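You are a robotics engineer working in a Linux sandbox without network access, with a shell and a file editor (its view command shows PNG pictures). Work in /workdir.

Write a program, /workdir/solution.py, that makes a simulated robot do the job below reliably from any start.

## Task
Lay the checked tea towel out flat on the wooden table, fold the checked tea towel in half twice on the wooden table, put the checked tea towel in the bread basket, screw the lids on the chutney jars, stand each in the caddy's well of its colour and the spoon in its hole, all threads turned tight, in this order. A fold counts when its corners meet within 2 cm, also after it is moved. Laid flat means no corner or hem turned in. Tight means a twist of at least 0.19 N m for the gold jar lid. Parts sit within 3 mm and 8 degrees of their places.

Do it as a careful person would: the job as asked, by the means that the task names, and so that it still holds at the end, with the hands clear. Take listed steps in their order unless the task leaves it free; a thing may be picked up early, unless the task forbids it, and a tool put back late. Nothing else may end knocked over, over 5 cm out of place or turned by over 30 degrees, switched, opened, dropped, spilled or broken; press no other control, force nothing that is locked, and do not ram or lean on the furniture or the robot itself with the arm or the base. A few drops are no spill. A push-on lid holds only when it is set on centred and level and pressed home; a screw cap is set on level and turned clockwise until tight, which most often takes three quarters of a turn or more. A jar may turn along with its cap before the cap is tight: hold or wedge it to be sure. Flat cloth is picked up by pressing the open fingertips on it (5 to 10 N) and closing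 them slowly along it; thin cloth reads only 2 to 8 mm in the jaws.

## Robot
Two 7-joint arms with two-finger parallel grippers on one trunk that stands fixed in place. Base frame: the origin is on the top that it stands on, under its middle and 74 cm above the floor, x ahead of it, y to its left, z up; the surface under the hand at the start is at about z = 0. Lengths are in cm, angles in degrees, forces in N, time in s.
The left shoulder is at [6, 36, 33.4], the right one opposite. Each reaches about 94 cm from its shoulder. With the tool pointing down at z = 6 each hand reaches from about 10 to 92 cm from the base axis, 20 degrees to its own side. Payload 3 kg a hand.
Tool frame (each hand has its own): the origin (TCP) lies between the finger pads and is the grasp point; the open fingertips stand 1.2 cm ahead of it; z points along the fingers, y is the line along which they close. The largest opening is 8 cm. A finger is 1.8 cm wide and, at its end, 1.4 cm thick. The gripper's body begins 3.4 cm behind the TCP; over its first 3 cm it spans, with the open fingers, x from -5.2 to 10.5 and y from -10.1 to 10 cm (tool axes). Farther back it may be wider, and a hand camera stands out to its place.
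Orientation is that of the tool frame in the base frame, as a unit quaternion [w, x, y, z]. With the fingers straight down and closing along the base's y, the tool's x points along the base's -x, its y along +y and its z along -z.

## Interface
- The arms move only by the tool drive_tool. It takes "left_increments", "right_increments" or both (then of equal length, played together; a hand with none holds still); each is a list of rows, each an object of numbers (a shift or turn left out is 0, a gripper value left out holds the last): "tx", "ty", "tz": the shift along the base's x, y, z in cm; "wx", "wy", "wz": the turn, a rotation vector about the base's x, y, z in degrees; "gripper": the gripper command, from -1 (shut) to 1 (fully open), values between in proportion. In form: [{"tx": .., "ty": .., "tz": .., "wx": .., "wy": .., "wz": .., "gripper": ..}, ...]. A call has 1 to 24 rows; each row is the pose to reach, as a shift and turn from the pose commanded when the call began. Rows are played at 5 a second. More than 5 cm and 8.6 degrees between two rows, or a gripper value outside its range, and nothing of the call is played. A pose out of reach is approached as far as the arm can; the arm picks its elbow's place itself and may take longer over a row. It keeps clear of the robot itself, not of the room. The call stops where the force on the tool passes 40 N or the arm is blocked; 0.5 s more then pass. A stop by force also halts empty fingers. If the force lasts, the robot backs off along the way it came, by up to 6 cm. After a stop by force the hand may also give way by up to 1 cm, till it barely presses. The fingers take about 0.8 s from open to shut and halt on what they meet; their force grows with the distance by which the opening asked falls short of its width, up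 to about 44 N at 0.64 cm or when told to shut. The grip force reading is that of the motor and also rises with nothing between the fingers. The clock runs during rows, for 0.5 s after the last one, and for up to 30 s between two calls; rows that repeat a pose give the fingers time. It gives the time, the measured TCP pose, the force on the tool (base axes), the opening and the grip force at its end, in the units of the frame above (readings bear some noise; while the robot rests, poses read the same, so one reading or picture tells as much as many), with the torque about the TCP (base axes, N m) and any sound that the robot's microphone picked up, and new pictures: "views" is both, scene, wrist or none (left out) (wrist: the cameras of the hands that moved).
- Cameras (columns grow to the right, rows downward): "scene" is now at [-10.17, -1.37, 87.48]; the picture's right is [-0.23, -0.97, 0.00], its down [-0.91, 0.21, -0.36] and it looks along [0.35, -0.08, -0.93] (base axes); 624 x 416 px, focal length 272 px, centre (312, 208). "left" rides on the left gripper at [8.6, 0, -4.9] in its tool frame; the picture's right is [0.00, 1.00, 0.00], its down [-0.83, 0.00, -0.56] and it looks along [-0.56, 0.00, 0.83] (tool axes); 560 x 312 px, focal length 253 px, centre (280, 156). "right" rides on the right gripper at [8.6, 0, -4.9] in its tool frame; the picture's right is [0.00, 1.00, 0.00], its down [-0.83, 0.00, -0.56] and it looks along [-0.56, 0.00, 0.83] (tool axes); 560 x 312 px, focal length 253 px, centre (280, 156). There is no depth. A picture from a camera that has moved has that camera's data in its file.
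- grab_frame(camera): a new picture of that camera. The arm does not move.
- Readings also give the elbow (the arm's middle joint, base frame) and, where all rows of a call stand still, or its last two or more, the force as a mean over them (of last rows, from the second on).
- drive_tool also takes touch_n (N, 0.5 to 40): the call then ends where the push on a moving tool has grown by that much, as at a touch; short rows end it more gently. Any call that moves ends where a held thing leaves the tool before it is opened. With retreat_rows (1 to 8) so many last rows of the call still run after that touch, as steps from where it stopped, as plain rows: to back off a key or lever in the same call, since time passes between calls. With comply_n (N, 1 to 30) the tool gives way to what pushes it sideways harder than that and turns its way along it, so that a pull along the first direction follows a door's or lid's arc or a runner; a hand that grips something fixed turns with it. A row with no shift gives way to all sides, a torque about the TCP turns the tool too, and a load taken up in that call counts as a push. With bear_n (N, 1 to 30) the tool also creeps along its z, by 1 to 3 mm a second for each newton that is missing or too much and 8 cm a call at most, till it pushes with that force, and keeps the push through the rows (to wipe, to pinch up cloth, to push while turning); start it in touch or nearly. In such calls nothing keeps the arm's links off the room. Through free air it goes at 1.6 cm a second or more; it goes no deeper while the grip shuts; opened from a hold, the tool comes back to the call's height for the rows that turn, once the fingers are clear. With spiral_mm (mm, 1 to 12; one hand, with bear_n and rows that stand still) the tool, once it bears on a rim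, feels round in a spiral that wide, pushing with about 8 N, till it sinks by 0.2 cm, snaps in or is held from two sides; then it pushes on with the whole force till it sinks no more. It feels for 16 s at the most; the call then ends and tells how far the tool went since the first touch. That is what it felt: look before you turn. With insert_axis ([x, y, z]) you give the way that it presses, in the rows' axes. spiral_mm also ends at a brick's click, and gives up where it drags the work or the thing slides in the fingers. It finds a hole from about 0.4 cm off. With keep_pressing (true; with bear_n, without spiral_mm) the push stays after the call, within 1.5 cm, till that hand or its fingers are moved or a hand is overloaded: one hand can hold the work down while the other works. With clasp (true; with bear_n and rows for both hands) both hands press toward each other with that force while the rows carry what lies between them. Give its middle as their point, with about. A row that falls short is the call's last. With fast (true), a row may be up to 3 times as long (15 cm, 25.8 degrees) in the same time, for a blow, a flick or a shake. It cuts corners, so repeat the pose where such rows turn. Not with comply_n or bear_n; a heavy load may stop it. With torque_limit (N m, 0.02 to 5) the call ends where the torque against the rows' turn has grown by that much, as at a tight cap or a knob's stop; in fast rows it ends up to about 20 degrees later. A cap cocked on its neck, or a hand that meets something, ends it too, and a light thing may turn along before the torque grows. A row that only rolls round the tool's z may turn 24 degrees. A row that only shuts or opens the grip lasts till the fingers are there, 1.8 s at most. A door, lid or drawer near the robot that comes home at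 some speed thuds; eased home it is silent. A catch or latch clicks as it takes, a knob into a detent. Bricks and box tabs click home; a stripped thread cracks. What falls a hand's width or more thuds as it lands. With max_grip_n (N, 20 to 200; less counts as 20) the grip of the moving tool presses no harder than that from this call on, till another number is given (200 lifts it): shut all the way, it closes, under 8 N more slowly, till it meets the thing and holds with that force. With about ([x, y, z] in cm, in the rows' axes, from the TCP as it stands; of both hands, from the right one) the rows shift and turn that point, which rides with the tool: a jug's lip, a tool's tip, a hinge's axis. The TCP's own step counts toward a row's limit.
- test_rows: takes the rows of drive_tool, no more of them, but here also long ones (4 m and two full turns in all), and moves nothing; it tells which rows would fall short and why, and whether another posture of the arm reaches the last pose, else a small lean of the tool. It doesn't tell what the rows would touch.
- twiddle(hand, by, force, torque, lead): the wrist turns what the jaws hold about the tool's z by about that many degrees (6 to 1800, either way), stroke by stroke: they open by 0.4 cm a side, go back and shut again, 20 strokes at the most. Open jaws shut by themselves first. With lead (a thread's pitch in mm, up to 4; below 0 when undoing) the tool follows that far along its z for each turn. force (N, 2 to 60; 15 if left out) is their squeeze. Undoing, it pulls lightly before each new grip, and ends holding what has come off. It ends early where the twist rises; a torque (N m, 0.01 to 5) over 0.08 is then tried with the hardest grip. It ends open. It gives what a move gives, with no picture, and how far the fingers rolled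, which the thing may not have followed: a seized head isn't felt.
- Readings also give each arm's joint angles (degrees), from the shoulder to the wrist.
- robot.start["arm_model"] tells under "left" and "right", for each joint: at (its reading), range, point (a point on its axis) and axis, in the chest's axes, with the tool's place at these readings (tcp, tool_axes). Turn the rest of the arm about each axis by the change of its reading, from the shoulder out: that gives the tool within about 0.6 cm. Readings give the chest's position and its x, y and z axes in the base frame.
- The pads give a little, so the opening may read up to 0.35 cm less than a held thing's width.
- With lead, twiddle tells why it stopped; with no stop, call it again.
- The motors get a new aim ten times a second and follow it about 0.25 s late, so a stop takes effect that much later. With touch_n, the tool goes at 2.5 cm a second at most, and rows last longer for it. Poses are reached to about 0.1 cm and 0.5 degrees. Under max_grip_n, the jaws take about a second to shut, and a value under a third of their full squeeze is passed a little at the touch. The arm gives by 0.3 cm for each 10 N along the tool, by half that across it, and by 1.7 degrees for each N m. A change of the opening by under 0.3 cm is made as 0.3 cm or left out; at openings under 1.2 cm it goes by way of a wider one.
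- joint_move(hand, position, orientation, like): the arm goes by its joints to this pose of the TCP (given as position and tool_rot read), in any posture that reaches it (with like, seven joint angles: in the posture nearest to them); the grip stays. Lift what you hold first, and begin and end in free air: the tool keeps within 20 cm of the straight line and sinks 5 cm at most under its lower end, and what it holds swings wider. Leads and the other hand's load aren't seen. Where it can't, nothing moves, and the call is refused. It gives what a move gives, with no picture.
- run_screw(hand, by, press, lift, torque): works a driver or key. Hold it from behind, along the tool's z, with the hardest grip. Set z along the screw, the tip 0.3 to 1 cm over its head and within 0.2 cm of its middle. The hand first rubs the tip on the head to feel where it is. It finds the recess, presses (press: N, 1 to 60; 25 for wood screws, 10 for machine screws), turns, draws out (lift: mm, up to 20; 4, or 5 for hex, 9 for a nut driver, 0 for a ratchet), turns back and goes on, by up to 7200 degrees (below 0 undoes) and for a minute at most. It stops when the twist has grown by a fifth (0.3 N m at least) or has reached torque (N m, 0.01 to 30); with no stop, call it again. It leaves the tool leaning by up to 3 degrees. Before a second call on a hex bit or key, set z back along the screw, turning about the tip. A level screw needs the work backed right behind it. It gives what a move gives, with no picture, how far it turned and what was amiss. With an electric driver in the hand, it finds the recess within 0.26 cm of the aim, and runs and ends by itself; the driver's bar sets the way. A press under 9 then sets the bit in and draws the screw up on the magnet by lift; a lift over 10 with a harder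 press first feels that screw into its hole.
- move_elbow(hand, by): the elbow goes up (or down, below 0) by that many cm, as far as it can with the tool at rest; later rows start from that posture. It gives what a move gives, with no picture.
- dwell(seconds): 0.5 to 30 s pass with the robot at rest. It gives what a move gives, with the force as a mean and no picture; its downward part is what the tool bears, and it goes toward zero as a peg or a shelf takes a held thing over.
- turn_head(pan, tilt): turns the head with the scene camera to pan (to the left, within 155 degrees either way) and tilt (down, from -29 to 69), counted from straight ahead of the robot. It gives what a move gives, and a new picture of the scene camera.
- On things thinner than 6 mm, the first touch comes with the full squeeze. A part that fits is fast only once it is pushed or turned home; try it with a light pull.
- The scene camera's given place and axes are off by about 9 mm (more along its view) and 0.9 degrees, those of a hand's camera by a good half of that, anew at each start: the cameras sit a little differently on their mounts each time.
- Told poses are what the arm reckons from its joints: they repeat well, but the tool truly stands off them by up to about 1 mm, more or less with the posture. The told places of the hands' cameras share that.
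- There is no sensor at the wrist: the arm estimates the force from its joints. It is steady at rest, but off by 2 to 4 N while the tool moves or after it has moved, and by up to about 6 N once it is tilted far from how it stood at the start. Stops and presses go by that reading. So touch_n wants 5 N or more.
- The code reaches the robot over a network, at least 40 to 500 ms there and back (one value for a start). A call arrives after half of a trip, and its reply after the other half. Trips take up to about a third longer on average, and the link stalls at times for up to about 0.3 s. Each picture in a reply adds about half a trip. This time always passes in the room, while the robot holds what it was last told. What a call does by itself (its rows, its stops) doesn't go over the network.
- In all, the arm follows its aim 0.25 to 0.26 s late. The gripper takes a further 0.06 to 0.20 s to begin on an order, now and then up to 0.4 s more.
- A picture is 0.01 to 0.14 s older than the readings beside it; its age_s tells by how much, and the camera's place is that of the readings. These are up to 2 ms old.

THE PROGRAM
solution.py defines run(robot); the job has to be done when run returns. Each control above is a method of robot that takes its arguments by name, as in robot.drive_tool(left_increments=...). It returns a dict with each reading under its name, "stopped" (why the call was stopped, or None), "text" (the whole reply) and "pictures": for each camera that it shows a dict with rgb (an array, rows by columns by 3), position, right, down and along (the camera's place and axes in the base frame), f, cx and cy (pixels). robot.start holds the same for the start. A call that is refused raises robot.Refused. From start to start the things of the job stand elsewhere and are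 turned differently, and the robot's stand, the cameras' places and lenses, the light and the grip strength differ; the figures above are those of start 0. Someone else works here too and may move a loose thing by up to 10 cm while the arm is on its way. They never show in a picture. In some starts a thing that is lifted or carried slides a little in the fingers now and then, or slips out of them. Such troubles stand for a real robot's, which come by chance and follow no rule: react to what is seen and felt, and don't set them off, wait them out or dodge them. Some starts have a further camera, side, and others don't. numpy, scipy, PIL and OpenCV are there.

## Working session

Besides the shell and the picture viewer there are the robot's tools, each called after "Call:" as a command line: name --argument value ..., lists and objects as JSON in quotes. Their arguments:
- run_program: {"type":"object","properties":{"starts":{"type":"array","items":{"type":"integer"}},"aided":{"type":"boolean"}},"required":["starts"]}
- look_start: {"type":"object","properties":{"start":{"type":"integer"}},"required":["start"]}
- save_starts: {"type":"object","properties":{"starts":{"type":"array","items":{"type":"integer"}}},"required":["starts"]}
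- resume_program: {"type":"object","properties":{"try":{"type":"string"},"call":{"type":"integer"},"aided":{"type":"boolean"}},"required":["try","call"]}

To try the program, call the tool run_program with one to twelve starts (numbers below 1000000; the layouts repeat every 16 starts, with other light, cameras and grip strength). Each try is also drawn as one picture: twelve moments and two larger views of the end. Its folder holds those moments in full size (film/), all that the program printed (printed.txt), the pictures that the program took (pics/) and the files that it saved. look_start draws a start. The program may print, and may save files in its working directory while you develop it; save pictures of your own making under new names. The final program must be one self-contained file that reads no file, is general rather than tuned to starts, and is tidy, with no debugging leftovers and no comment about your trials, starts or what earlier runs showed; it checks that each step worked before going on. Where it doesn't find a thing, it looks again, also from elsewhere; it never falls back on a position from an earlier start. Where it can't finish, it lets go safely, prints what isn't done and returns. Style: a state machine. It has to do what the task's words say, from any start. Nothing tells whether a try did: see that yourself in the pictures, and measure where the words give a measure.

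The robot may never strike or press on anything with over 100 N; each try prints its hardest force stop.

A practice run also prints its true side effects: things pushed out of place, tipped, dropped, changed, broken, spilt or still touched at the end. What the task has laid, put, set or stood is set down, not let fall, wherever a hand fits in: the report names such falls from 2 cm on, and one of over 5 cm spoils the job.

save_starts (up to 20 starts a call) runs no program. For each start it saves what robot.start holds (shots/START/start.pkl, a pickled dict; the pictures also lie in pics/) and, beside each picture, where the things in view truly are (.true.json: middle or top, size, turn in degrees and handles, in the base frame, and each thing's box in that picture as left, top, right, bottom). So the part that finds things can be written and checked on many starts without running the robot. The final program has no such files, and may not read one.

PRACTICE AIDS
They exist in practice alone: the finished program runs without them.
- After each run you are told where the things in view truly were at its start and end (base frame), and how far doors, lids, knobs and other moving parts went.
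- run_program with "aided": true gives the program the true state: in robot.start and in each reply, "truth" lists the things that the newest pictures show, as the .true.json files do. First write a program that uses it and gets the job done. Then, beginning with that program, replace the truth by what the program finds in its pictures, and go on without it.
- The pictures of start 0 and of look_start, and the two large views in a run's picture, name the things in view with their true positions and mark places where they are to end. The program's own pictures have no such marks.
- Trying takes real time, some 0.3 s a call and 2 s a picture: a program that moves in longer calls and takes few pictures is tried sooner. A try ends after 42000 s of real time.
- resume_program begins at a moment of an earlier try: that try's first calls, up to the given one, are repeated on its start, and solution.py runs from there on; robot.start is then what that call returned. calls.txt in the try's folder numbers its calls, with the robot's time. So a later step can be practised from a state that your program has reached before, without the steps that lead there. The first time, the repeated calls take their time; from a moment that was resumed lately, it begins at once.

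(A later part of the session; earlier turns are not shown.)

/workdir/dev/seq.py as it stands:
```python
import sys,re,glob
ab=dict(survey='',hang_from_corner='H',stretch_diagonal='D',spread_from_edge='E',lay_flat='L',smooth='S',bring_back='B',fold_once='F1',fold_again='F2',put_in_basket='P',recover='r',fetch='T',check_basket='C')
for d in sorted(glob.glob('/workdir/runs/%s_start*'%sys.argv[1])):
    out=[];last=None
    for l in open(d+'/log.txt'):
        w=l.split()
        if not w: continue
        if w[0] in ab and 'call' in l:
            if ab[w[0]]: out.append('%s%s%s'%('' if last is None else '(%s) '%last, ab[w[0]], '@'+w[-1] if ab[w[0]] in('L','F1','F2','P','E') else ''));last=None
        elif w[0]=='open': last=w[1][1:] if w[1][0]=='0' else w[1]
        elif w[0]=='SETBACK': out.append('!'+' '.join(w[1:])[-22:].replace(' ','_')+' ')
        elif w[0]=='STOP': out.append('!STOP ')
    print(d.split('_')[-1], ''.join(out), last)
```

```bash
cd /workdir; python3 dev/seq.py 159; for d in runs/159_*; do echo ${d##*/}; grep -E "^(fold_once|fold_again|take_corners|SETBACK|STOP)|^ +(shut|given|free|stroked|pressed|wiped|BASKET|scoop|STOP)" $d/log.txt | uniq | cut -c1-150 | head -24; done
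```

```text
start32 (.31) HD(.44) E@91(.68) L@119(.97) B(1.00) F1@152(.50) B(.51) F2@195(.26) P@260C!STOP !STOP !ot_slide_into_its_well r None
start34 (.31) HD(.43) E@91(.70) L@116(.98) S(.98) HD(.39) E@177(.54) HD!_the_hand_at_the_towel (.33) r(.30) HD(.41) E@245(.53) HD!_the_hand_at_the_towel (.19) r(.18) HD(.25) E@313(.36) HD(.44) E@355(.63) HD(.37) E@408(.52) HD(.34) E@448 .51
start35 (.31) HD(.43) E@93(.66) L@118(.99) B(1.00) F1@151!STOP !STOP (.51) B(.51) F2@199(.27) P@262C!STOP !STOP  None
start36 (.31) HD(.43) E@91(.68) L@119(.97) B(.99) F1@152(.52) B(.52) F2@195(.26) P@260!.4,_-15.0,_-15.0,_0.0] r!2.0,_2.2,_-15.3,_16.9] !owel_is_not_to_be_seen r!2.0,_2.2,_-15.1,_17.5] !owel_is_not_to_be_seen r!2.0,_2.2,_-15.1,_17.5] !owel_is_not_to_be_seen r!2.0,_2.2,_-15.3,_16.9] !owel_is_not_to_be_seen r!2.0,_2.2,_-15.3,_16.9] !owel_is_not_to_be_seen r!2.0,_2.2,_-15.3,_16.9] !owel_is_not_to_be_seen r!2.0,_2.1,_-15.7,_17.1] !owel_is_not_to_be_seen r!2.0,_2.1,_-15.7,_17.1] !owel_is_not_to_be_seen r!2.0,_2.1,_-15.7,_17.1] !owel_is_not_to_be_seen r!2.0,_2.1,_-15.7,_17.1] !owel_is_not_to_be_seen r!2.0,_2.1,_-15.7,_17.1] !owel_is_not_to_be_seen r!2.0,_2.1,_-15.7,_17.1] !owel_is_not_to_be_seen r!2.0,_2.2,_-15.7,_17.6] !owel_is_not_to_be_seen r!2.0,_2.3,_-15.6,_17.6] !owel_is_not_to_be_seen r!2.0,_2.2,_-15.7,_17.5] !owel_is_not_to_be_seen r!2.0,_2.0,_-16.2,_17.7] !owel_is_not_to_be_seen r!2.0,_2.0,_-16.2,_17.7] !owel_is_not_to_be_seen r!2.0,_2.0,_-16.2,_17.7] !owel_is_not_to_be_seen r!2.0,_2.0,_-16.2,_17.7] !owel_is_not_to_be_seen r!2.0,_2.0,_-16.2,_17.7] !owel_is_not_to_be_seen r!2.0,_2.0,_-16.2,_17.7] !owel_is_not_to_be_seen r!2.0,_2.0,_-16.6,_17.8] !owel_is_not_to_be_seen r!2.0,_1.9,_-16.7,_17.8] !owel_is_not_to_be_seen r!2.0,_1.9,_-16.7,_17.8] !owel_is_not_to_be_seen r!2.0,_1.9,_-16.7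,_17.8] !owel_is_not_to_be_seen r!.0,_-104.3,_-3.7,_0.0] r!.0,_-104.3,_-3.7,_0.0] r!.0,_-104.3,_-3.7,_0.0] r!.0,_-104.3,_-3.7,_0.0] r!.0,_-104.3,_-3.7,_0.0] r!.0,_-104.3,_-3.7,_0.0] r!.0,_-104.3,_-3.7,_0.0] r!.0,_-104.3,_-3.7,_0.0] r!.0,_-104.3,_-3.7,_0.0] r!.0,_-104.3,_-3.7,_0.0] r!.0,_-104.3,_-3.7,_0.0] r!.0,_-104.3,_-3.7,_0.0] r!.0,_-104.3,_-3.7,_0.0] rr None
start37 (.31) HD(.43) E@100(.72) L@128(.97) B(.99) F1@161(.52) B(.52) F2@204(.26) P@267C!STOP  None
start38 (.31) HD(.43) E@99(.69) L@127(.99) B(1.00) F1@160(.50) B(.53) F2@203(.26) P@266C None
start39 (.31) HD(.46) E@91!STOP (.69) L@120(.98) S(1.00) F1@153(.48) B(.49) B(.49) F2@203(.27) P@268C!no_longer_where_it_was r!no_longer_where_it_was r!STOP !STOP !ld_thing_left_the_tool rr None
start40 (.31) HD(.46) E@91(.72) L@116(.98) B(1.00) B(1.00) F1@157(.52) B(.52) F2@200(.27) P@265C!_lie_inside_the_basket rHD(.37) E@324(.51) H!STOP D(.29) E@364(.52) HD(.45) E@404(.69) L@429!STOP (.98) B(.98) B(.96) F1@471(.50) B(.52) F2@514(.27) P@579C!_lie_inside_the_basket rHT!owel_lies_out_of_reach r None
start41 (.31) HD(.45) E@93(.73) L@118(.98) S(1.00) B(.99) F1@159!STOP (.52) B(.51) F2@205(.26) P@268C None
start42 (.31) HD(.42) E@91(.73) L@119(.97) B(.99) F1@152(.51) B(.51) F2@195!STOP (.26) P@260C!STOP !STOP  None
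159_start32
fold_once  269.8 call 152
   scoop l [47.59 48.4 ] w0.29 r [47.55 12.4 ] w0.26
   wiped 0:(-1.2,-19.4|1.8) 1:(-0.3,-19.5|0.4) 2:(-0.1,19.6|0.1) 3:(-0.0,19.0|1.5) 
   pressed 0:(-0.4,-19.6|1.1) 1:(-0.3,-19.5|0.4) 2:(-0.1,19.6|0.1) 3:(-0.0,19.0|1.5) 
fold_again  350.2 call 195
   scoop l [60.36 17.15] w0.38 r [47.76 17.41] w0.50
   wiped 0:(0.4,-8.0|0.5) 1:(-0.9,-7.9|0.9) 2:(0.0,-7.7|0.1) 3:(-0.6,-8.3|0.1) SPREAD 1.33
   pressed 0:(0.5,-8.0|0.4) 1:(-0.4,-7.9|0.9) 2:(-0.0,-7.6|0.1) 3:(-0.5,-8.2|0.1) SPREAD 1.07
take_corners  423.6 call 233
   shut c2 [54.9 50.7  0.2] 3:(1.5,1.9,1.0) 0:(1.1,2.6,1.7) 1:(1.0,1.7,1.4) SPREAD 3.30 mid [48.7, 44.2, 0.5] w 0.54 2.70 call 243
   shut c2 [ 38.1 -15.4  28.3] 3:(-0.2,0.2,2.6) 0:(-0.9,1.0,3.0) 1:(-0.7,0.5,2.1) SPREAD 3.29 mid [37.7, -14.9, 18.8] w 0.48 0.43 call 254
   given c2 [ 38.8 -15.7  28.3] 3:(-1.1,0.4,2.6) 0:(-1.6,1.4,3.1) 1:(-2.2,0.5,1.9) SPREAD 3.76 mid [37.7, -14.9, 18.8] w 2.98 0.44 call 260
   free c2 [ 12.9 -65.5   2.7] 3:(-0.6,-0.9,-1.5) 0:(-1.2,-1.2,-1.9) 1:(-0.4,-1.1,-1.9) SPREAD 2.55 mid [20.4, -57.8, 0.9] w 2.98 3.04 call 267
   stroked c2 [ 12.6 -65.7   2.4] 3:(-0.3,-0.8,-1.3) 0:(-0.9,-1.1,-1.6) 1:(-0.1,-0.9,-1.6) SPREAD 2.14 mid [20.4, -57.8, 0.9] w 2.98 0.00 call 273
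   BASKET [ 20.75 -56.5 ] 12 open 0.26 top 2.8 [[11.7,-66.8,0.8],[12.5,-66.6,0.8],[12.6,-65.7,2.4],[12.3,-66.5,1.1]] SPREAD 2.14
  STOP 596.4 stopped in row 15 (right hand): the arm was blocked (hand on something outside); the commanded pose is now the measured one
  STOP 614.1 stopped in row 15 (right hand): the arm was blocked (hand on something outside); the commanded pose is now the measured one
SETBACK the jar did not slide into its well
159_start34
SETBACK there is no room for the hand at the towel
159_start35
fold_once  265.9 call 151
  STOP 285.4 stopped in row 5 (left hand): the force on the tool passed its limit at 54 N (the readings are from after the stop); the commanded pose i
  STOP 291.4 stopped in row 5 (left hand): the force on the tool passed its limit at 54 N (the readings are from after the stop); the commanded pose i
   scoop l [47.51 48.56] w0.25 r [47.69 12.56] w0.32
   wiped 0:(-0.4,-18.7|2.0) 1:(0.5,-19.6|0.4) 2:(0.2,19.4|0.1) 3:(-0.5,19.5|1.4) 
   pressed 0:(0.6,-19.1|1.4) 1:(0.5,-19.6|0.4) 2:(0.2,19.4|0.1) 3:(-0.5,19.5|1.4) 
fold_again  358.3 call 199
   scoop l [60.38 17.07] w0.63 r [47.78 17.15] w1.07
   wiped 0:(0.0,-7.8|1.3) 1:(-0.6,-7.6|1.6) 2:(-0.7,-8.5|0.1) 3:(-0.6,-8.2|0.6) SPREAD 1.76
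   pressed 0:(0.1,-7.8|1.2) 1:(-0.4,-7.6|1.5) 2:(-0.5,-8.5|0.1) 3:(-0.5,-8.2|0.5) SPREAD 1.62
take_corners  432.7 call 235
   shut c2 [56.2 52.1  1.2] 3:(-0.2,0.2,0.2) 0:(-0.5,0.8,0.7) 1:(-0.7,0.5,0.6) SPREAD 1.17 mid [48.3, 43.7, 0.4] w 0.46 2.71 call 245
   shut c2 [ 37.9 -15.3  30.4] 3:(-0.3,0.3,0.1) 0:(-0.7,0.9,0.2) 1:(-0.8,0.9,-0.1) SPREAD 1.21 mid [37.8, -15.1, 18.3] w 0.42 0.53 call 256
   given c2 [ 39.  -14.9  30.1] 3:(-1.4,0.1,0.3) 0:(-1.5,0.7,0.6) 1:(-2.9,0.2,0.0) SPREAD 2.91 mid [37.9, -15.3, 18.2] w 3.02 0.53 call 262
   free c2 [ 11.5 -64.4   1.8] 3:(-0.3,0.2,-0.8) 0:(-0.7,0.1,-1.0) 1:(-0.7,0.1,-1.2) SPREAD 1.39 mid [21.6, -58.6, 1.0] w 3.02 3.02 call 269
   stroked c2 [ 11.4 -64.5   1.7] 3:(-0.3,0.2,-0.7) 0:(-0.7,0.2,-0.9) 1:(-0.6,0.2,-1.1) SPREAD 1.27 mid [21.6, -58.6, 1.0] w 3.02 0.00 call 275
   BASKET [ 21.75 -57.5 ] -1 open 0.25 top 3.1 [[10.7,-64.3,0.8],[10.8,-64.3,0.6],[11.4,-64.5,1.7],[11.1,-64.3,1.0]] SPREAD 1.27
  STOP 615.9 stopped in row 15 (right hand): the arm was blocked (hand on something outside); the commanded pose is now the measured one
  STOP 633.8 stopped in row 14 (right hand): the arm was blocked (hand on something outside); the commanded pose is now the measured one
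159_start36
fold_once  242.2 call 152
   scoop l [48.14 48.38] w0.26 r [47.81 12.38] w0.23
   wiped 0:(-1.1,-19.0|1.9) 1:(0.0,-19.5|0.1) 2:(-0.1,19.5|0.1) 3:(-1.7,18.2|1.4) 
   pressed 0:(0.0,-19.3|1.2) 1:(0.1,-19.5|0.1) 2:(-0.1,19.5|0.1) 3:(-1.7,18.2|1.4) 
fold_again  316.9 call 195
   scoop l [60.3  17.12] w0.61 r [47.7  17.37] w0.96
   wiped 0:(0.8,-7.8|1.0) 1:(0.1,-7.5|2.0) 2:(0.8,-7.4|0.1) 3:(-0.9,-6.3|0.5) SPREAD 2.32
   pressed 0:(0.9,-7.8|0.8) 1:(0.5,-7.4|1.7) 2:(0.9,-7.4|0.1) 3:(-0.9,-6.3|0.4) SPREAD 2.37
take_corners  384.4 call 233
   shut c2 [54.6 50.8  0.2] 3:(-0.2,0.8,0.7) 0:(1.4,2.4,1.4) 1:(1.0,2.3,1.6) SPREAD 3.11 mid [48.4, 44.1, 0.4] w 0.49 2.67 call 243
   shut c2 [ 37.9 -15.1  28.2] 3:(-0.6,0.7,0.7) 0:(-0.4,0.6,3.0) 1:(-0.8,0.9,2.5) SPREAD 3.09 mid [37.5, -14.5, 18.8] w 0.46 0.43 call 254
   given c2 [ 38.9 -15.8  28.3] 3:(-1.7,1.4,0.6) 0:(-1.8,1.3,2.9) 1:(-3.6,0.4,1.7) SPREAD 4.00 mid [37.5, -14.6, 18.7] w 2.96 0.43 call 260
   free c2 [ 11.4 -63.9   3.2] 3:(-0.3,0.4,-2.3) 0:(-1.5,-1.3,-2.3) 1:(-1.4,-1.1,-2.6) SPREAD 3.15 mid [19.7, -57.8, 1.1] w 2.96 3.02 call 267
SETBACK the right hand cannot reach [15.4, -59.4, 6.4, -15.0, -15.0, 0.0]
SETBACK the right hand fell short of [14.9, -61.2, 12.0, 2.2, -15.3, 16.9]
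SETBACK the towel is not to be seen
SETBACK the right hand fell short of [14.9, -61.2, 12.0, 2.2, -15.1, 17.5]
SETBACK the towel is not to be seen
SETBACK the right hand fell short of [15.0, -61.2, 12.0, 2.2, -15.1, 17.5]
SETBACK the towel is not to be seen
SETBACK the right hand fell short of [14.9, -61.3, 12.0, 2.2, -15.3, 16.9]
SETBACK the towel is not to be seen
SETBACK the right hand fell short of [15.0, -61.3, 12.0, 2.2, -15.3, 16.9]
SETBACK the towel is not to be seen
159_start37
fold_once  231.9 call 161
   scoop l [47.59 48.36] w0.24 r [47.67 12.36] w0.24
   wiped 0:(-0.2,-19.5|1.3) 1:(-0.2,-19.8|0.1) 2:(-0.1,19.3|0.1) 3:(-0.5,19.7|1.2) 
   pressed 0:(-0.2,-19.6|1.2) 1:(-0.2,-19.9|0.1) 2:(-0.1,19.3|0.1) 3:(-0.5,19.7|1.2) 
fold_again  307.5 call 204
   scoop l [60.38 17.41] w0.65 r [47.78 17.34] w0.46
   wiped 0:(0.2,-8.1|0.5) 1:(-0.3,-8.1|1.4) 2:(-0.9,-8.4|0.1) 3:(-0.5,-8.3|0.2) SPREAD 1.46
   pressed 0:(0.2,-8.1|0.5) 1:(-0.1,-8.1|1.3) 2:(-0.9,-8.4|0.1) 3:(-0.5,-8.3|0.2) SPREAD 1.47
take_corners  371.8 call 240
   shut c2 [56.2 51.9  1. ] 3:(-0.2,0.4,0.4) 0:(-0.4,1.0,0.9) 1:(-0.4,0.9,0.9) SPREAD 1.40 mid [48.6, 43.7, 0.4] w 0.46 2.67 call 250
   shut c2 [ 38.  -15.5  30.3] 3:(-0.3,0.3,0.3) 0:(-0.8,1.1,0.6) 1:(-0.8,1.0,0.5) SPREAD 1.49 mid [38.0, -15.2, 18.6] w 0.41 0.41 call 261
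   given c2 [ 38.9 -15.2  30.2] 3:(-1.1,0.3,0.4) 0:(-2.1,0.5,0.7) 1:(-3.5,-0.2,0.0) SPREAD 3.51 mid [38.0, -15.3, 18.5] w 3.00 0.41 call 267
   free c2 [  9.1 -66.8   1.6] 3:(-0.6,0.2,-0.5) 0:(-1.3,0.0,-0.7) 1:(-1.2,-0.1,-1.0) SPREAD 1.57 mid [17.9, -59.5, 0.9] w 3.00 3.00 call 274
   stroked c2 [  9.  -66.9   1.5] 3:(-0.6,0.2,-0.4) 0:(-1.3,0.0,-0.6) 1:(-1.2,-0.1,-0.9) SPREAD 1.50 mid [17.8, -59.5, 0.9] w 3.00 0.00 call 280
   BASKET [ 17.75 -57.75] 7 open 0.26 top 3.1 [[7.7,-66.9,0.9],[7.8,-67.0,0.6],[9.0,-66.9,1.5],[8.4,-66.7,1.1]] SPREAD 1.50
  STOP 530.8 stopped in row 14 (right hand): the arm was blocked (hand on something outside); the commanded pose is now the measured one
159_start38
fold_once  243.1 call 160
   scoop l [47.79 48.45] w0.26 r [47.93 12.45] w0.24
   wiped 0:(-0.4,-19.6|1.2) 1:(0.1,-20.1|0.2) 2:(-0.1,19.5|0.1) 3:(-1.9,18.0|1.5) 
   pressed 0:(-0.3,-19.7|1.1) 1:(0.1,-20.1|0.2) 2:(-0.1,19.5|0.1) 3:(-1.9,18.0|1.5) 
fold_again  318.3 call 203
   scoop l [60.37 17.45] w0.45 r [47.77 17.48] w0.33
   wiped 0:(1.5,-8.1|0.5) 1:(0.6,-7.6|2.4) 2:(0.1,-8.5|0.1) 3:(-0.4,-8.5|0.6) SPREAD 2.54
   pressed 0:(1.5,-8.2|0.4) 1:(0.9,-7.6|2.3) 2:(0.1,-8.5|0.1) 3:(-0.4,-8.5|0.5) SPREAD 2.51
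take_corners  384.7 call 239
   shut c2 [56.1 51.4  0.8] 3:(-0.1,-0.2,-0.1) 0:(-0.5,1.3,0.7) 1:(-0.9,1.8,1.2) SPREAD 2.52 mid [48.4, 43.2, 0.5] w 0.40 2.67 call 249
   shut c2 [ 38.1 -15.6  29.7] 3:(0.0,-0.2,-0.4) 0:(-0.7,1.2,0.9) 1:(-1.3,1.8,0.9) SPREAD 2.72 mid [37.9, -15.1, 18.1] w 0.39 0.48 call 260
   given c2 [ 38.5 -15.4  29.7] 3:(-0.3,-0.4,-0.3) 0:(-1.4,0.9,0.9) 1:(-2.5,1.4,0.8) SPREAD 3.05 mid [37.8, -15.1, 18.0] w 2.98 0.49 call 266
   free c2 [ 13.3 -65.4   1.8] 3:(0.1,-0.1,-0.9) 0:(-1.7,-0.2,-0.9) 1:(-2.1,-0.1,-1.2) SPREAD 2.42 mid [22.0, -58.5, 0.9] w 2.98 2.98 call 273
   stroked c2 [ 13.2 -65.5   1.7] 3:(0.1,-0.1,-0.8) 0:(-1.7,-0.1,-0.7) 1:(-2.0,0.0,-1.1) SPREAD 2.28 mid [22.0, -58.5, 0.9] w 2.98 0.00 call 279
   BASKET [ 22.25 -57.5 ] 4 open 0.26 top 2.7 [[11.5,-65.6,1.0],[11.2,-65.5,0.6],[13.2,-65.5,1.7],[13.3,-65.6,0.9]] SPREAD 2.28
159_start39
  STOP 142.4 stopped in row 6 (left hand): the held thing left the tool; the commanded pose is now the measured one
fold_once  237.1 call 153
   scoop l [47.35 47.4 ] w0.26 r [47.69 11.41] w0.24
   wiped 0:(0.2,-19.0|1.9) 1:(-0.1,-19.9|0.4) 2:(-0.6,19.3|0.1) 3:(-1.0,19.3|1.3) 
   pressed 0:(0.8,-19.1|1.8) 1:(-0.0,-20.0|0.3) 2:(-0.6,19.3|0.1) 3:(-1.0,19.3|1.3) 
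fold_again  318.4 call 203
   scoop l [60.44 17.21] w0.38 r [47.84 17.45] w0.34
   wiped 0:(0.1,-9.0|0.6) 1:(-1.1,-5.9|0.8) 2:(-0.5,-8.3|0.1) 3:(-0.6,-8.3|0.5) SPREAD 3.26
   pressed 0:(0.1,-9.1|0.5) 1:(-0.7,-6.2|0.9) 2:(-0.5,-8.3|0.1) 3:(-0.6,-8.3|0.4) SPREAD 3.04
take_corners  384.5 call 241
   shut c2 [55.8 51.9  0.9] 3:(0.0,0.1,0.2) 0:(0.8,0.6,0.9) 1:(-1.9,0.2,0.4) SPREAD 2.77 mid [48.1, 43.5, 0.6] w 0.45 2.69 call 251
   shut c2 [ 37.8 -15.2  29.9] 3:(-0.2,0.2,0.0) 0:(-0.2,0.0,1.1) 1:(-1.1,1.5,-1.1) SPREAD 2.81 mid [37.6, -14.6, 17.9] w 0.38 0.45 call 262
   given c2 [ 39.  -14.7  29.7] 3:(-1.4,-0.4,0.2) 0:(-1.6,-0.6,1.3) 1:(-2.4,1.0,-1.1) SPREAD 2.99 mid [37.7, -14.7, 17.9] w 2.99 0.40 call 268
   free c2 [  9.4 -65.6   1.7] 3:(0.1,0.0,-0.9) 0:(-0.8,-1.4,-1.1) 1:(-0.3,1.1,-1.0) SPREAD 2.55 mid [18.0, -58.2, 1.1] w 2.99 3.01 call 275
   stroked c2 [  8.9 -67.3   1.3] 3:(0.1,0.0,-0.4) 0:(-0.6,-1.4,-0.7) 1:(-0.3,1.1,-0.6) SPREAD 2.52 mid [17.0, -59.0, 1.0] w 2.99 0.00 call 281
   BASKET [ 18.25 -58.25] 4 open 0.27 top 2.8 [[8.3,-68.7,0.6],[8.6,-66.2,0.7],[8.9,-67.3,1.3],[9.0,-67.3,0.9]] SPREAD 2.52
SETBACK the green jar is no longer where it was
  STOP 1887.9 stopped in row 4 (right hand): the force on the tool passed its limit at 56 N (the readings are from after the stop); the commanded pose
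  STOP 1952.3 stopped in row 4 (right hand): the held thing left the tool; the commanded pose is now the measured one
SETBACK stopped in row 4 (right hand): the held thing left the tool
159_start40
fold_once  254.3 call 157
   scoop l [48.03 48.41] w0.25 r [47.98 12.41] w0.28
   wiped 0:(-0.3,-19.7|1.1) 1:(-0.3,-19.8|0.1) 2:(0.1,19.4|0.1) 3:(-0.4,19.6|1.3) 
   pressed 0:(-0.3,-19.7|1.1) 1:(-0.3,-19.8|0.1) 2:(0.1,19.4|0.1) 3:(-0.4,19.6|1.3) 
fold_again  330.6 call 200
   scoop l [60.39 17.27] w0.40 r [47.79 17.38] w0.35
   wiped 0:(5.5,-7.3|0.1) 1:(-3.0,-7.0|0.8) 2:(2.2,-8.0|0.1) 3:(2.4,-7.8|0.3) SPREAD 8.56
   pressed 0:(5.7,-7.3|0.1) 1:(-1.3,-7.2|0.9) 2:(2.4,-8.0|0.1) 3:(2.5,-7.8|0.2) SPREAD 7.06
take_corners  398.5 call 238
   shut c2 [56.1 49.7  0.1] 3:(-0.2,0.2,0.3) 0:(-0.5,3.0,1.4) 1:(-1.3,-3.9,0.9) SPREAD 6.96 mid [48.4, 42.1, 0.4] w 0.20 2.75 call 248
   shut c2 [50.1  7.5  0.1] 3:(-0.3,-8.3,0.8) 0:(-12.8,-22.1,30.4) 1:(-16.2,-21.2,1.2) SPREAD 39.70 mid [39.2, -8.1, 7.5] w 0.20 0.25 call 259
   given c2 [50.1  7.4  0.1] 3:(-0.3,-8.3,0.8) 0:(-13.0,-22.2,30.4) 1:(-18.8,-23.5,1.3) SPREAD 39.82 mid [39.1, -8.7, 7.3] w 3.00 0.25 call 265
   free c2 [ 37.3 -27.1   0.1] 3:(-0.5,-13.1,0.8) 0:(-25.2,-39.4,2.4) 1:(-18.9,-20.4,4.0) SPREAD 46.83 mid [25.1, -46.2, 1.7] w 3.00 3.05 call 272
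   stroked c2 [ 37.3 -27.1   0.1] 3:(-0.5,-13.1,0.8) 0:(-26.4,-38.9,1.6) 1:(-18.9,-20.4,4.1) SPREAD 47.04 mid [25.1, -46.2, 1.7] w 3.00 0.00 call 278
SETBACK the towel does not lie inside the basket
  STOP 598.5 stopped in row 5 (left hand): the force on the tool passed its limit at 40 N (the readings are from after the stop); the commanded pose i
  STOP 820.4 stopped in row 5 (left hand): the held thing left the tool; the commanded pose is now the measured one
fold_once  872.8 call 471
   scoop l [47.78 48.26] w0.25 r [47.76 12.26] w0.25
   wiped 0:(-0.2,-19.6|1.4) 1:(-0.6,-19.7|0.1) 2:(0.3,19.2|0.1) 3:(-0.0,19.3|0.4) 
   pressed 0:(0.0,-19.6|1.2) 1:(-0.6,-19.8|0.1) 2:(0.3,19.2|0.1) 3:(-0.0,19.3|0.4) 
fold_again  948.8 call 514
   scoop l [60.37 17.25] w0.25 r [47.77 17.27] w0.30
   wiped 0:(4.8,-6.7|0.1) 1:(1.6,-5.9|2.0) 2:(1.9,-7.9|0.1) 3:(2.1,-7.6|0.1) SPREAD 3.80
159_start41
fold_once  255.1 call 159
  STOP 273.4 stopped in row 5 (left hand): the force on the tool passed its limit at 55 N (the readings are from after the stop); the commanded pose i
   scoop l [48.16 48.06] w0.29 r [48.09 12.06] w0.24
   wiped 0:(-1.0,-18.9|2.1) 1:(-0.1,-19.8|0.2) 2:(0.9,19.5|0.1) 3:(-0.1,18.8|1.6) 
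   pressed 0:(0.3,-19.4|1.1) 1:(-0.0,-19.9|0.2) 2:(0.9,19.5|0.1) 3:(-0.1,18.8|1.6) 
fold_again  330.6 call 205
   scoop l [60.23 17.25] w0.51 r [47.63 17.28] w0.81
   wiped 0:(0.0,-7.9|1.1) 1:(-0.4,-7.4|1.7) 2:(-0.4,-8.2|0.1) 3:(-0.3,-8.0|0.2) SPREAD 1.79
   pressed 0:(0.2,-7.9|1.1) 1:(-0.1,-7.4|1.7) 2:(-0.2,-8.2|0.1) 3:(-0.1,-8.1|0.2) SPREAD 1.79
take_corners  393.2 call 241
   shut c2 [56.2 51.   0.2] 3:(-0.4,2.6,1.1) 0:(-0.5,2.6,1.6) 1:(-0.9,2.2,1.7) SPREAD 3.09 mid [48.7, 44.2, 0.4] w 0.51 2.66 call 251
   shut c2 [ 38.4 -16.   29.4] 3:(-0.7,1.9,2.0) 0:(-1.4,2.1,2.0) 1:(-1.6,2.1,1.4) SPREAD 3.22 mid [37.7, -14.6, 19.2] w 0.48 0.46 call 262
   given c2 [ 39.4 -16.1  28.5] 3:(-0.1,2.3,2.3) 0:(-0.6,2.6,2.5) 1:(-3.0,2.2,2.3) SPREAD 4.37 mid [37.9, -14.7, 19.0] w 2.97 0.42 call 268
   free c2 [ 10.3 -66.    1.8] 3:(-0.2,0.2,-0.3) 0:(-0.2,-0.2,-1.0) 1:(0.0,-0.1,-1.2) SPREAD 1.20 mid [19.9, -59.2, 0.9] w 2.97 3.01 call 275
   stroked c2 [ 10.3 -66.    1.8] 3:(-0.2,0.1,-0.3) 0:(-0.2,-0.2,-1.0) 1:(0.0,-0.1,-1.2) SPREAD 1.20 mid [19.9, -59.2, 0.9] w 2.97 0.00 call 281
   BASKET [ 21. -58.] 4 open 0.26 top 2.2 [[10.1,-66.2,0.8],[10.3,-66.1,0.6],[10.3,-66.0,1.8],[10.1,-65.9,1.5]] SPREAD 1.20
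159_start42
fold_once  276.9 call 152
   scoop l [47.9  48.25] w0.25 r [48.01 12.25] w0.25
   wiped 0:(-0.6,-19.2|2.0) 1:(0.8,-19.7|0.3) 2:(-0.0,19.2|0.1) 3:(-1.9,18.1|1.4) 
   pressed 0:(0.7,-19.5|1.2) 1:(0.8,-19.7|0.2) 2:(-0.0,19.2|0.1) 3:(-1.9,18.1|1.4) 
fold_again  364.5 call 195
   scoop l [60.25 17.23] w0.50 r [47.65 17.16] w0.45
   wiped 0:(-0.0,-8.1|1.1) 1:(-0.3,-7.9|1.8) 2:(-0.4,-8.1|0.1) 3:(-1.7,-6.6|0.4) SPREAD 2.37
   pressed 0:(0.8,-8.1|1.0) 1:(0.4,-7.9|1.7) 2:(0.3,-8.1|0.1) 3:(-1.0,-6.7|0.4) SPREAD 2.35
take_corners  441.0 call 233
  STOP 467.6 stopped in row 6 (left hand): the held thing left the tool; the commanded pose is now the measured one
   shut c2 [55.6 51.1  0.1] 3:(-1.6,1.4,1.0) 0:(-0.1,2.7,1.8) 1:(-0.3,2.4,2.0) SPREAD 3.25 mid [48.5, 44.3, 0.4] w 0.50 2.72 call 243
   shut c2 [ 38.2 -15.7  29.2] 3:(-1.4,2.0,0.2) 0:(-1.3,1.8,2.2) 1:(-1.5,1.9,2.0) SPREAD 3.14 mid [37.6, -14.4, 19.2] w 0.48 0.42 call 254
   given c2 [ 38.8 -15.7  29.1] 3:(-1.8,2.1,0.2) 0:(-1.6,2.0,2.2) 1:(-2.7,1.8,2.0) SPREAD 3.81 mid [37.7, -14.5, 19.0] w 2.97 0.42 call 260
   free c2 [ 10.3 -63.6   3. ] 3:(0.1,0.7,-2.1) 0:(-0.9,-0.9,-1.9) 1:(-0.8,-1.2,-2.4) SPREAD 2.80 mid [20.2, -59.0, 0.9] w 2.97 3.02 call 267
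   stroked c2 [ 10.1 -63.7   2.9] 3:(0.2,0.8,-2.0) 0:(-0.8,-0.8,-1.9) 1:(-0.7,-1.1,-2.3) SPREAD 2.64 mid [20.2, -59.0, 0.9] w 2.97 0.00 call 273
   BASKET [ 21.5 -58. ] -4 open 0.26 top 2.9 [[9.3,-64.5,1.0],[9.4,-64.8,0.6],[10.1,-63.7,2.9],[10.3,-62.9,0.9]] SPREAD 2.64
  STOP 728.9 stopped in row 14 (right hand): the arm was blocked (hand on something outside); the commanded pose is now the measured one
  STOP 746.2 stopped in row 10 (right hand): the arm was blocked (hand on something outside); the commanded pose is now the measured one
```

```bash
cd /workdir && cat dev/m2.py dev/dbg.py dev/r5.py; ls runs/159_start40/pics | grep png | tr '\n' ' ' | cut -c1-1500; grep -nE "far_edge|left_lying" runs/159_start{32,35,36,37,38,39,40,41,42}/log.txt
```

```text
import sys,cv2,numpy as np,glob
sys.path.insert(0,'/workdir/dev'); from data import grid
cols,scale=int(sys.argv[1]),float(sys.argv[2]); ims=[];lab=[]
for a in sys.argv[3:]:
    d,sel=a.split(':'); fs=sorted(glob.glob('/workdir/runs/%s*/pics/*.png'%d),key=lambda f:int(f.split('/')[-1].split('_')[0]))
    fs=[f for f in fs if not f.split('/')[-1].startswith('000') and 'scene' not in f]
    for s in sel.split(','):
        f=fs[int(s[1:])] if s[0]=='#' else [f for f in fs if int(f.split('/')[-1].split('_')[0])==int(s)][0]
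        ims.append(cv2.resize(cv2.imread(f),None,fx=scale,fy=scale,interpolation=cv2.INTER_AREA)[...,::-1]); lab.append(d+' '+f.split('/')[-1][:-4])
grid(ims,cols,'/tmp/m.png',lab)


# ---- dev only
import builtins, time, json, pickle
_LOG = open('log.txt', 'a')
def log(*a): builtins.print(*a, file=_LOG, flush=True)
np.set_printoptions(precision=2, suppress=True, linewidth=200)
TRUTH = {}
_T0 = time.time()
_call = Arms.call
def _traced(self, name, **kw):
    out = _call(self, name, **kw)
    if out.get('truth'): TRUTH['now'] = out['truth']; TRUTH.setdefault('all', []).append((out.get('time_s'), out['truth']))
    if out.get('stopped') and 'as was asked' not in out['stopped']: log('  STOP', out['time_s'], out['stopped'][:140])
    return out
Arms.call = _traced
def true(name):
    return [t for t in TRUTH.get('now', []) if name in t['name']]
def st(a, h, tag):
    L = a.reading; log(tag, 't', L['time_s'], a.pose(h), 'F', L[h + '_ft_force'], 'Tz', L[h + '_torque'][2], 'w', L[h + '_width'], 'g', L[h + '_gripper_force'], 'j', [round(x) for x in L[h + '_joint angles']])
def variant():
    f = '/workdir/dev/variant.txt'; k = int(open(f).read()); open(f, 'w').write(str(k + 1)); log('variant', k); return k
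NCALL = [0]
def _count(robot_call):
    def f(self, *a, **k):
        NCALL[0] += 1; return robot_call(self, *a, **k)
    return f
Arms.call = _count(Arms.call); Arms.reaches = _count(Arms.reaches)
CADDIES = [[22.1, 2.3], [23.9, 1.7], [20.5, 4.9], [20.5, 2.7], [23.6, 2.9], [19.7, 2.0], [20.6, 4.2], [18.1, 4.0], [23.3, 1.8], [20.8, 2.0], [24.1, 3.7], [23.4, 5.2], [22.7, 3.1], [21.2, 2.3], [21.1, 2.8], [20.0, 4.3]]
def layout():
    c = next(t['centre'][:2] for _, T in TRUTH['all'] for t in T if 'caddy' in t['name'])
    return int(np.linalg.norm(np.array(CADDIES) - c, axis=1).argmin())
_reaches = Arms.reaches; NFAIL = {}
def reaches(self, hand, path):
    t = self.robot.test_rows; box = []
    class R:
        def test_rows(_, **k): box.append(t(**k)); return box[0]
    rb, self.robot = self.robot, R()
    try: r = _reaches(self, hand, path)
    finally: self.robot = rb
    key = self.reading['time_s']; NFAIL[key] = NFAIL.get(key, 0) + (not r)
    if not r and NFAIL[key] < 3: log('    noreach', hand[0], self.pose(hand).round(), '->', np.atleast_2d(path)[-1].round(), [round(x) for x in self.reading[hand + '_joint angles']], box[0][hand + ' hand would fall short'][:130])
    return r
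Arms.reaches = reaches
def run(robot):
    hooks(); globals()['instrument'] = lambda *a: None
    w, J, T, spec = restore(robot)
    try: exec(' '.join(spec) or '_wt(T, T.survey, T.survey, 8)')
    except Setback as e: log("SETBACK", e)
    log('end call', NCALL[0])
000_left.png 000_right.png 000_scene.png 000_side.png 005_right.png 008_right.png 012_right.png 015_right.png 019_right.png 022_right.png 026_right.png 033_left.png 036_left.png 040_left.png 043_left.png 046_left.png 050_left.png 053_left.png 061_left.png 072_left.png 076_left.png 092_right.png 095_right.png 113_left.png 117_left.png 140_left.png 147_left.png 148_right.png 169_left.png 178_left.png 187_left.png 193_left.png 199_left.png 200_right.png 204_left.png 205_right.png 207_scene.png 211_scene.png 222_scene.png 225_left.png 234_left.png 241_left.png 247_left.png 248_right.png 251_left.png 252_right.png 255_scene.png 259_scene.png 271_scene.png 274_left.png 285_left.png 289_right.png 297_right.png 303_right.png 311_right.png 317_right.png 320_right.png 331_right.png 334_right.png 340_left.png 351_right.png 354_right.png 369_left.png 378_left.png 381_left.png 394_right.png 397_right.png 412_left.png 420_left.png 425_left.png 436_right.png 440_right.png 454_left.png 458_left.png 478_left.png 484_left.png 485_right.png 505_left.png 513_left.png 521_left.png 527_left.png 533_left.png 534_right.png 537_left.png 538_right.png 540_scene.png 544_scene.png 554_scene.png 557_left.png 565_left.png 572_left.png 577_left.png 578_right.png 582_left.png 583_right.png 585_scene.png 589_scene.png 601_scene.png 604_left.png 614_left.png 618_right.png 625_right.png 632_right.png 639_right.png 645_right.png 648_right.png 658_right.png 
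runs/159_start32/log.txt:41:   far_edge [63.37 29.89] [ 0.32 -0.41] -0.1
runs/159_start32/log.txt:55:   far_edge [54.31 34.08] [-0.06 -0.01] 77.9
runs/159_start35/log.txt:45:   far_edge [63.4  30.13] [-0.97 -0.95] -1.8
runs/159_start35/log.txt:59:   far_edge [54.09 33.91] [-0.46  0.56] 84.6
runs/159_start36/log.txt:41:   far_edge [63.77 29.73] [0.29 0.19] -0.6
runs/159_start36/log.txt:55:   far_edge [54.23 34.05] [-0.05  0.15] 82.8
runs/159_start37/log.txt:43:   far_edge [63.43 29.9 ] [ 0.52 -0.01] 0.1
runs/159_start37/log.txt:57:   far_edge [53.89 34.17] [-1.54  0.31] 87.7
runs/159_start38/log.txt:41:   far_edge [63.66 30.02] [ 0.34 -0.32] -1.0
runs/159_start38/log.txt:55:   far_edge [54.   34.26] [-1.31 -0.02] 84.5
runs/159_start39/log.txt:42:   far_edge [63.33 29.06] [-1.21 -2.18] -4.0
runs/159_start39/log.txt:60:   far_edge [54.36 34.13] [ 0.32 -0.5 ] 78.6
runs/159_start40/log.txt:44:   far_edge [63.8  29.89] [ 0.19 -0.17] -0.3
runs/159_start40/log.txt:58:   far_edge [54.13 34.13] [-1.28  0.5 ] 87.0
runs/159_start40/log.txt:151:   far_edge [63.57 29.75] [ 0.62 -0.05] -0.4
runs/159_start40/log.txt:165:   far_edge [53.99 34.06] [-0.78  0.28] 83.7
runs/159_start41/log.txt:47:   far_edge [63.92 29.53] [0.41 0.37] 0.8
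runs/159_start41/log.txt:61:   far_edge [53.87 34.07] [-1.88 -0.1 ] 86.2
runs/159_start42/log.txt:41:   far_edge [63.76 29.8 ] [ 0.43 -0.34] -0.4
runs/159_start42/log.txt:55:   far_edge [53.77 33.99] [-1.26  0.04] 86.2
```

```bash
cd /workdir && cat src/a_base.py
```

```text
"""Folds the tea towel into the bread basket, closes the chutney jars and fills the caddy.

Lengths are in cm, angles in degrees and forces in N, all in the base frame. A pose is
[x, y, z, yaw, lean, roll]: with the last three at zero the fingers point down and close along y;
lean tips them toward the heading `yaw` (away from the hand camera), roll toward `yaw` + 90.
"""
import contextlib
import itertools
import math
from typing import NamedTuple

import cv2
import numpy as np
from scipy import ndimage
from scipy.optimize import least_squares
from scipy.spatial.transform import Rotation

HANDS = ("left", "right")
SHOULDER = {"left": np.array([6.0, 36.0]), "right": np.array([6.0, -36.0])}
MID_YAW = {"left": -45.0, "right": 45.0}  # middle of the wrist's range, counted from the arm's heading
YAW_RANGE = 135.0
MAX_ROWS = 24
ROW_KEYS = ("tx", "ty", "tz", "wx", "wy", "wz")


class Setback(Exception):
    """A step did not work as planned; the state machine looks again and repeats it."""


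class OutOfReach(Setback):
    """A hand did not get to a pose."""


# ---------------------------------------------------------------- geometry

def vec(*values):
    return np.array(values, float)


def norm(v):
    return float(np.linalg.norm(v))


def unit(v):
    return np.asarray(v, float) / max(norm(v), 1e-9)


def heading(v):
    return math.degrees(math.atan2(v[1], v[0]))


def toward(angle):
    return vec(math.cos(math.radians(angle)), math.sin(math.radians(angle)))


def left_of(v):
    return vec(-v[1], v[0])


def nearest_turn(angle, wanted, period=360.0):
    """The angle, changed by whole periods, that lies nearest to `wanted`."""
    return (angle - wanted + period / 2) % period - period / 2 + wanted


def pose(xy, z, yaw=0.0, lean=0.0, roll=0.0):
    return vec(xy[0], xy[1], z, yaw, lean, roll)


def shifted(p, xy=(0.0, 0.0), z=0.0, yaw=0.0):
    return p + pose(xy, z, yaw)


def at_height(p, z):
    return pose(p, z, *p[3:])


def rotation(p):
    return Rotation.from_euler("ZXY", [p[3], p[5], 180.0 - p[4]], degrees=True)


def mid_yaw(hand, xy):
    """The yaw at which the wrist stands in the middle of its range over this place."""
    return heading(np.asarray(xy[:2]) - SHOULDER[hand]) + MID_YAW[hand]


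def gripper_value(opening):
    return float(np.clip(opening / 4.0 - 1.0, -1.0, 1.0))


def rows_along(poses, opening=None):
    """The rows that lead from the first of these poses through the others."""
    rows, turn = [], np.zeros(3)
    for p in poses[1:]:
        short = (rotation(p) * rotation(poses[0]).inv()).as_rotvec(degrees=True)
        turn = min((short + 360 * k * unit(short) for k in (-1, 0, 1)), key=lambda t, last=turn: norm(t - last))
        rows.append(dict(zip(ROW_KEYS, map(float, np.r_[p[:3] - poses[0][:3], turn]))))
        if opening is not None:
            rows[-1]["gripper"] = gripper_value(opening)
    return rows


# ---------------------------------------------------------------- motion

class Arms:
    """Moves the hands through poses and keeps the newest readings."""

    def __init__(self, robot):
        self.robot = robot
        self.reading = robot.start

    def call(self, name, **arguments):
        try:
            reply = getattr(self.robot, name)(**arguments)
        except self.robot.Refused as refusal:
            raise Setback(f"{name} was refused: {refusal}") from refusal
        if "left_position" in reply:
            self.reading = reply
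        return reply

    def rotation(self, hand):
        w, x, y, z = self.reading[hand + "_tool_rot"]
        return Rotation.from_quat([x, y, z, w])

    def pose(self, hand):
        position = self.reading[hand + "_position"]
        yaw, roll, pitch = self.rotation(hand).as_euler("ZXY", degrees=True)
        return vec(*position, nearest_turn(yaw, mid_yaw(hand, position)), nearest_turn(180.0 - pitch, 0.0), roll)

    def width(self, hand):
        return self.reading[hand + "_width"]

    def force(self, hand):
        return np.array(self.reading[hand + "_ft_force"], float)

    def stopped_by(self, words):
        return words in (self.reading["stopped"] or "")

    def play(self, rows, **options):
        """Plays raw rows, given for each hand; tells whether all of them were played."""
        increments = {hand + "_increments": list(hand_rows) for hand, hand_rows in rows.items()}
        return not self.call("drive_tool", **increments, **options)["stopped"]

    def _steps(self, paths, step):
        """Cuts the hands' paths into equally many poses that are short enough for a row each."""
        steps = {hand: [self.pose(hand)] for hand in paths}
        for index in range(max(len(path) for path in paths.values())):
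            goals = [path[min(index, len(path) - 1)] for path in paths.values()]
            changes = [goal - steps[hand][-1] for hand, goal in zip(paths, goals)]
            count = math.ceil(max(max(norm(c[:3]) / step, np.abs(c[3:]).sum() / 8.3, 1e-3) for c in changes))
            for hand, change in zip(paths, changes):
                start = steps[hand][-1]
                steps[hand] += [start + change * i / count for i in range(1, count + 1)]
        return steps

    def move(self, step=4.5, opening=None, touch_n=None, max_grip_n=None, **paths):
        """Moves each named hand to a pose or through a list of poses.

        Returns True on arrival and False where `touch_n` ended the move; any other stop is a setback.
        """
        paths = {hand: np.atleast_2d(np.array(path, float)) for hand, path in paths.items()}
        options = {key: value for key, value in (("touch_n", touch_n), ("max_grip_n", max_grip_n)) if value}
        steps = self._steps(paths, step)
        for first in range(0, len(next(iter(steps.values()))) - 1, MAX_ROWS):
            chunk = {hand: poses[first:first + MAX_ROWS + 1] for hand, poses in steps.items()}
            if not self.play({hand: rows_along(poses, opening) for hand, poses in chunk.items()}, **options):
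                if touch_n and self.stopped_by("as was asked"):
                    return False
                raise Setback(self.reading["stopped"].split(";")[0])
            for hand, poses in chunk.items():
                now = self.pose(hand)
                if norm(now[:3] - poses[-1][:3]) > 1.5 or (rotation(now) * rotation(poses[-1]).inv()).magnitude() > 0.15:
                    raise OutOfReach(f"the {hand} hand fell short of {np.round(poses[-1], 1).tolist()}")
        return True

    def lift(self, hand, z, **options):
        """Raises the hand straight up to this height, if it is lower."""
        if self.pose(hand)[2] < z - 0.2:
            self.move(**{hand: at_height(self.pose(hand), z)}, **options)

    def grip(self, hands, opening, **options):
        hands = [hands] if isinstance(hands, str) else hands
        self.play({hand: [{"gripper": gripper_value(opening)}] * 2 for hand in hands}, **options)

    def reaches(self, hand, path):
        """Tells whether the hand can follow this path from where it is."""
        corners = [self.pose(hand)] + list(np.atleast_2d(np.array(path, float)))
        poses = corners[:1]
        for a, b in zip(corners, corners[1:]):
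            count = math.ceil(max(np.abs(b - a)[3:].sum() / 60.0, 1e-3))
            poses += [a + (b - a) * i / count for i in range(1, count + 1)]
        reply = self.robot.test_rows(**{hand + "_increments": rows_along(poses)})
        return hand + " hand would fall short" not in reply
```

```bash
cd /workdir && python3 dev/m2.py 3 1.0 159_start40:241,247,251,274 159_start38:237,277 2>&1 | tail -1; ls runs/159_start38/pics | grep png | sed -n 36,60p | tr '\n' ' '
```

```text
IndexError: list index out of range
209_scene.png 213_scene.png 224_scene.png 227_left.png 236_left.png 243_left.png 249_left.png 250_right.png 253_left.png 254_right.png 257_scene.png 261_scene.png 271_scene.png 274_left.png 285_left.png 289_right.png 297_right.png 303_right.png 311_right.png 317_right.png 320_right.png 327_left.png 330_left.png 333_left.png 339_left.png 
```

```bash
cd /workdir && python3 dev/m2.py 3 1.0 159_start40:241,247,251,274 159_start38:227,274 2>&1 | tail -1
```

```text
(no output)
```

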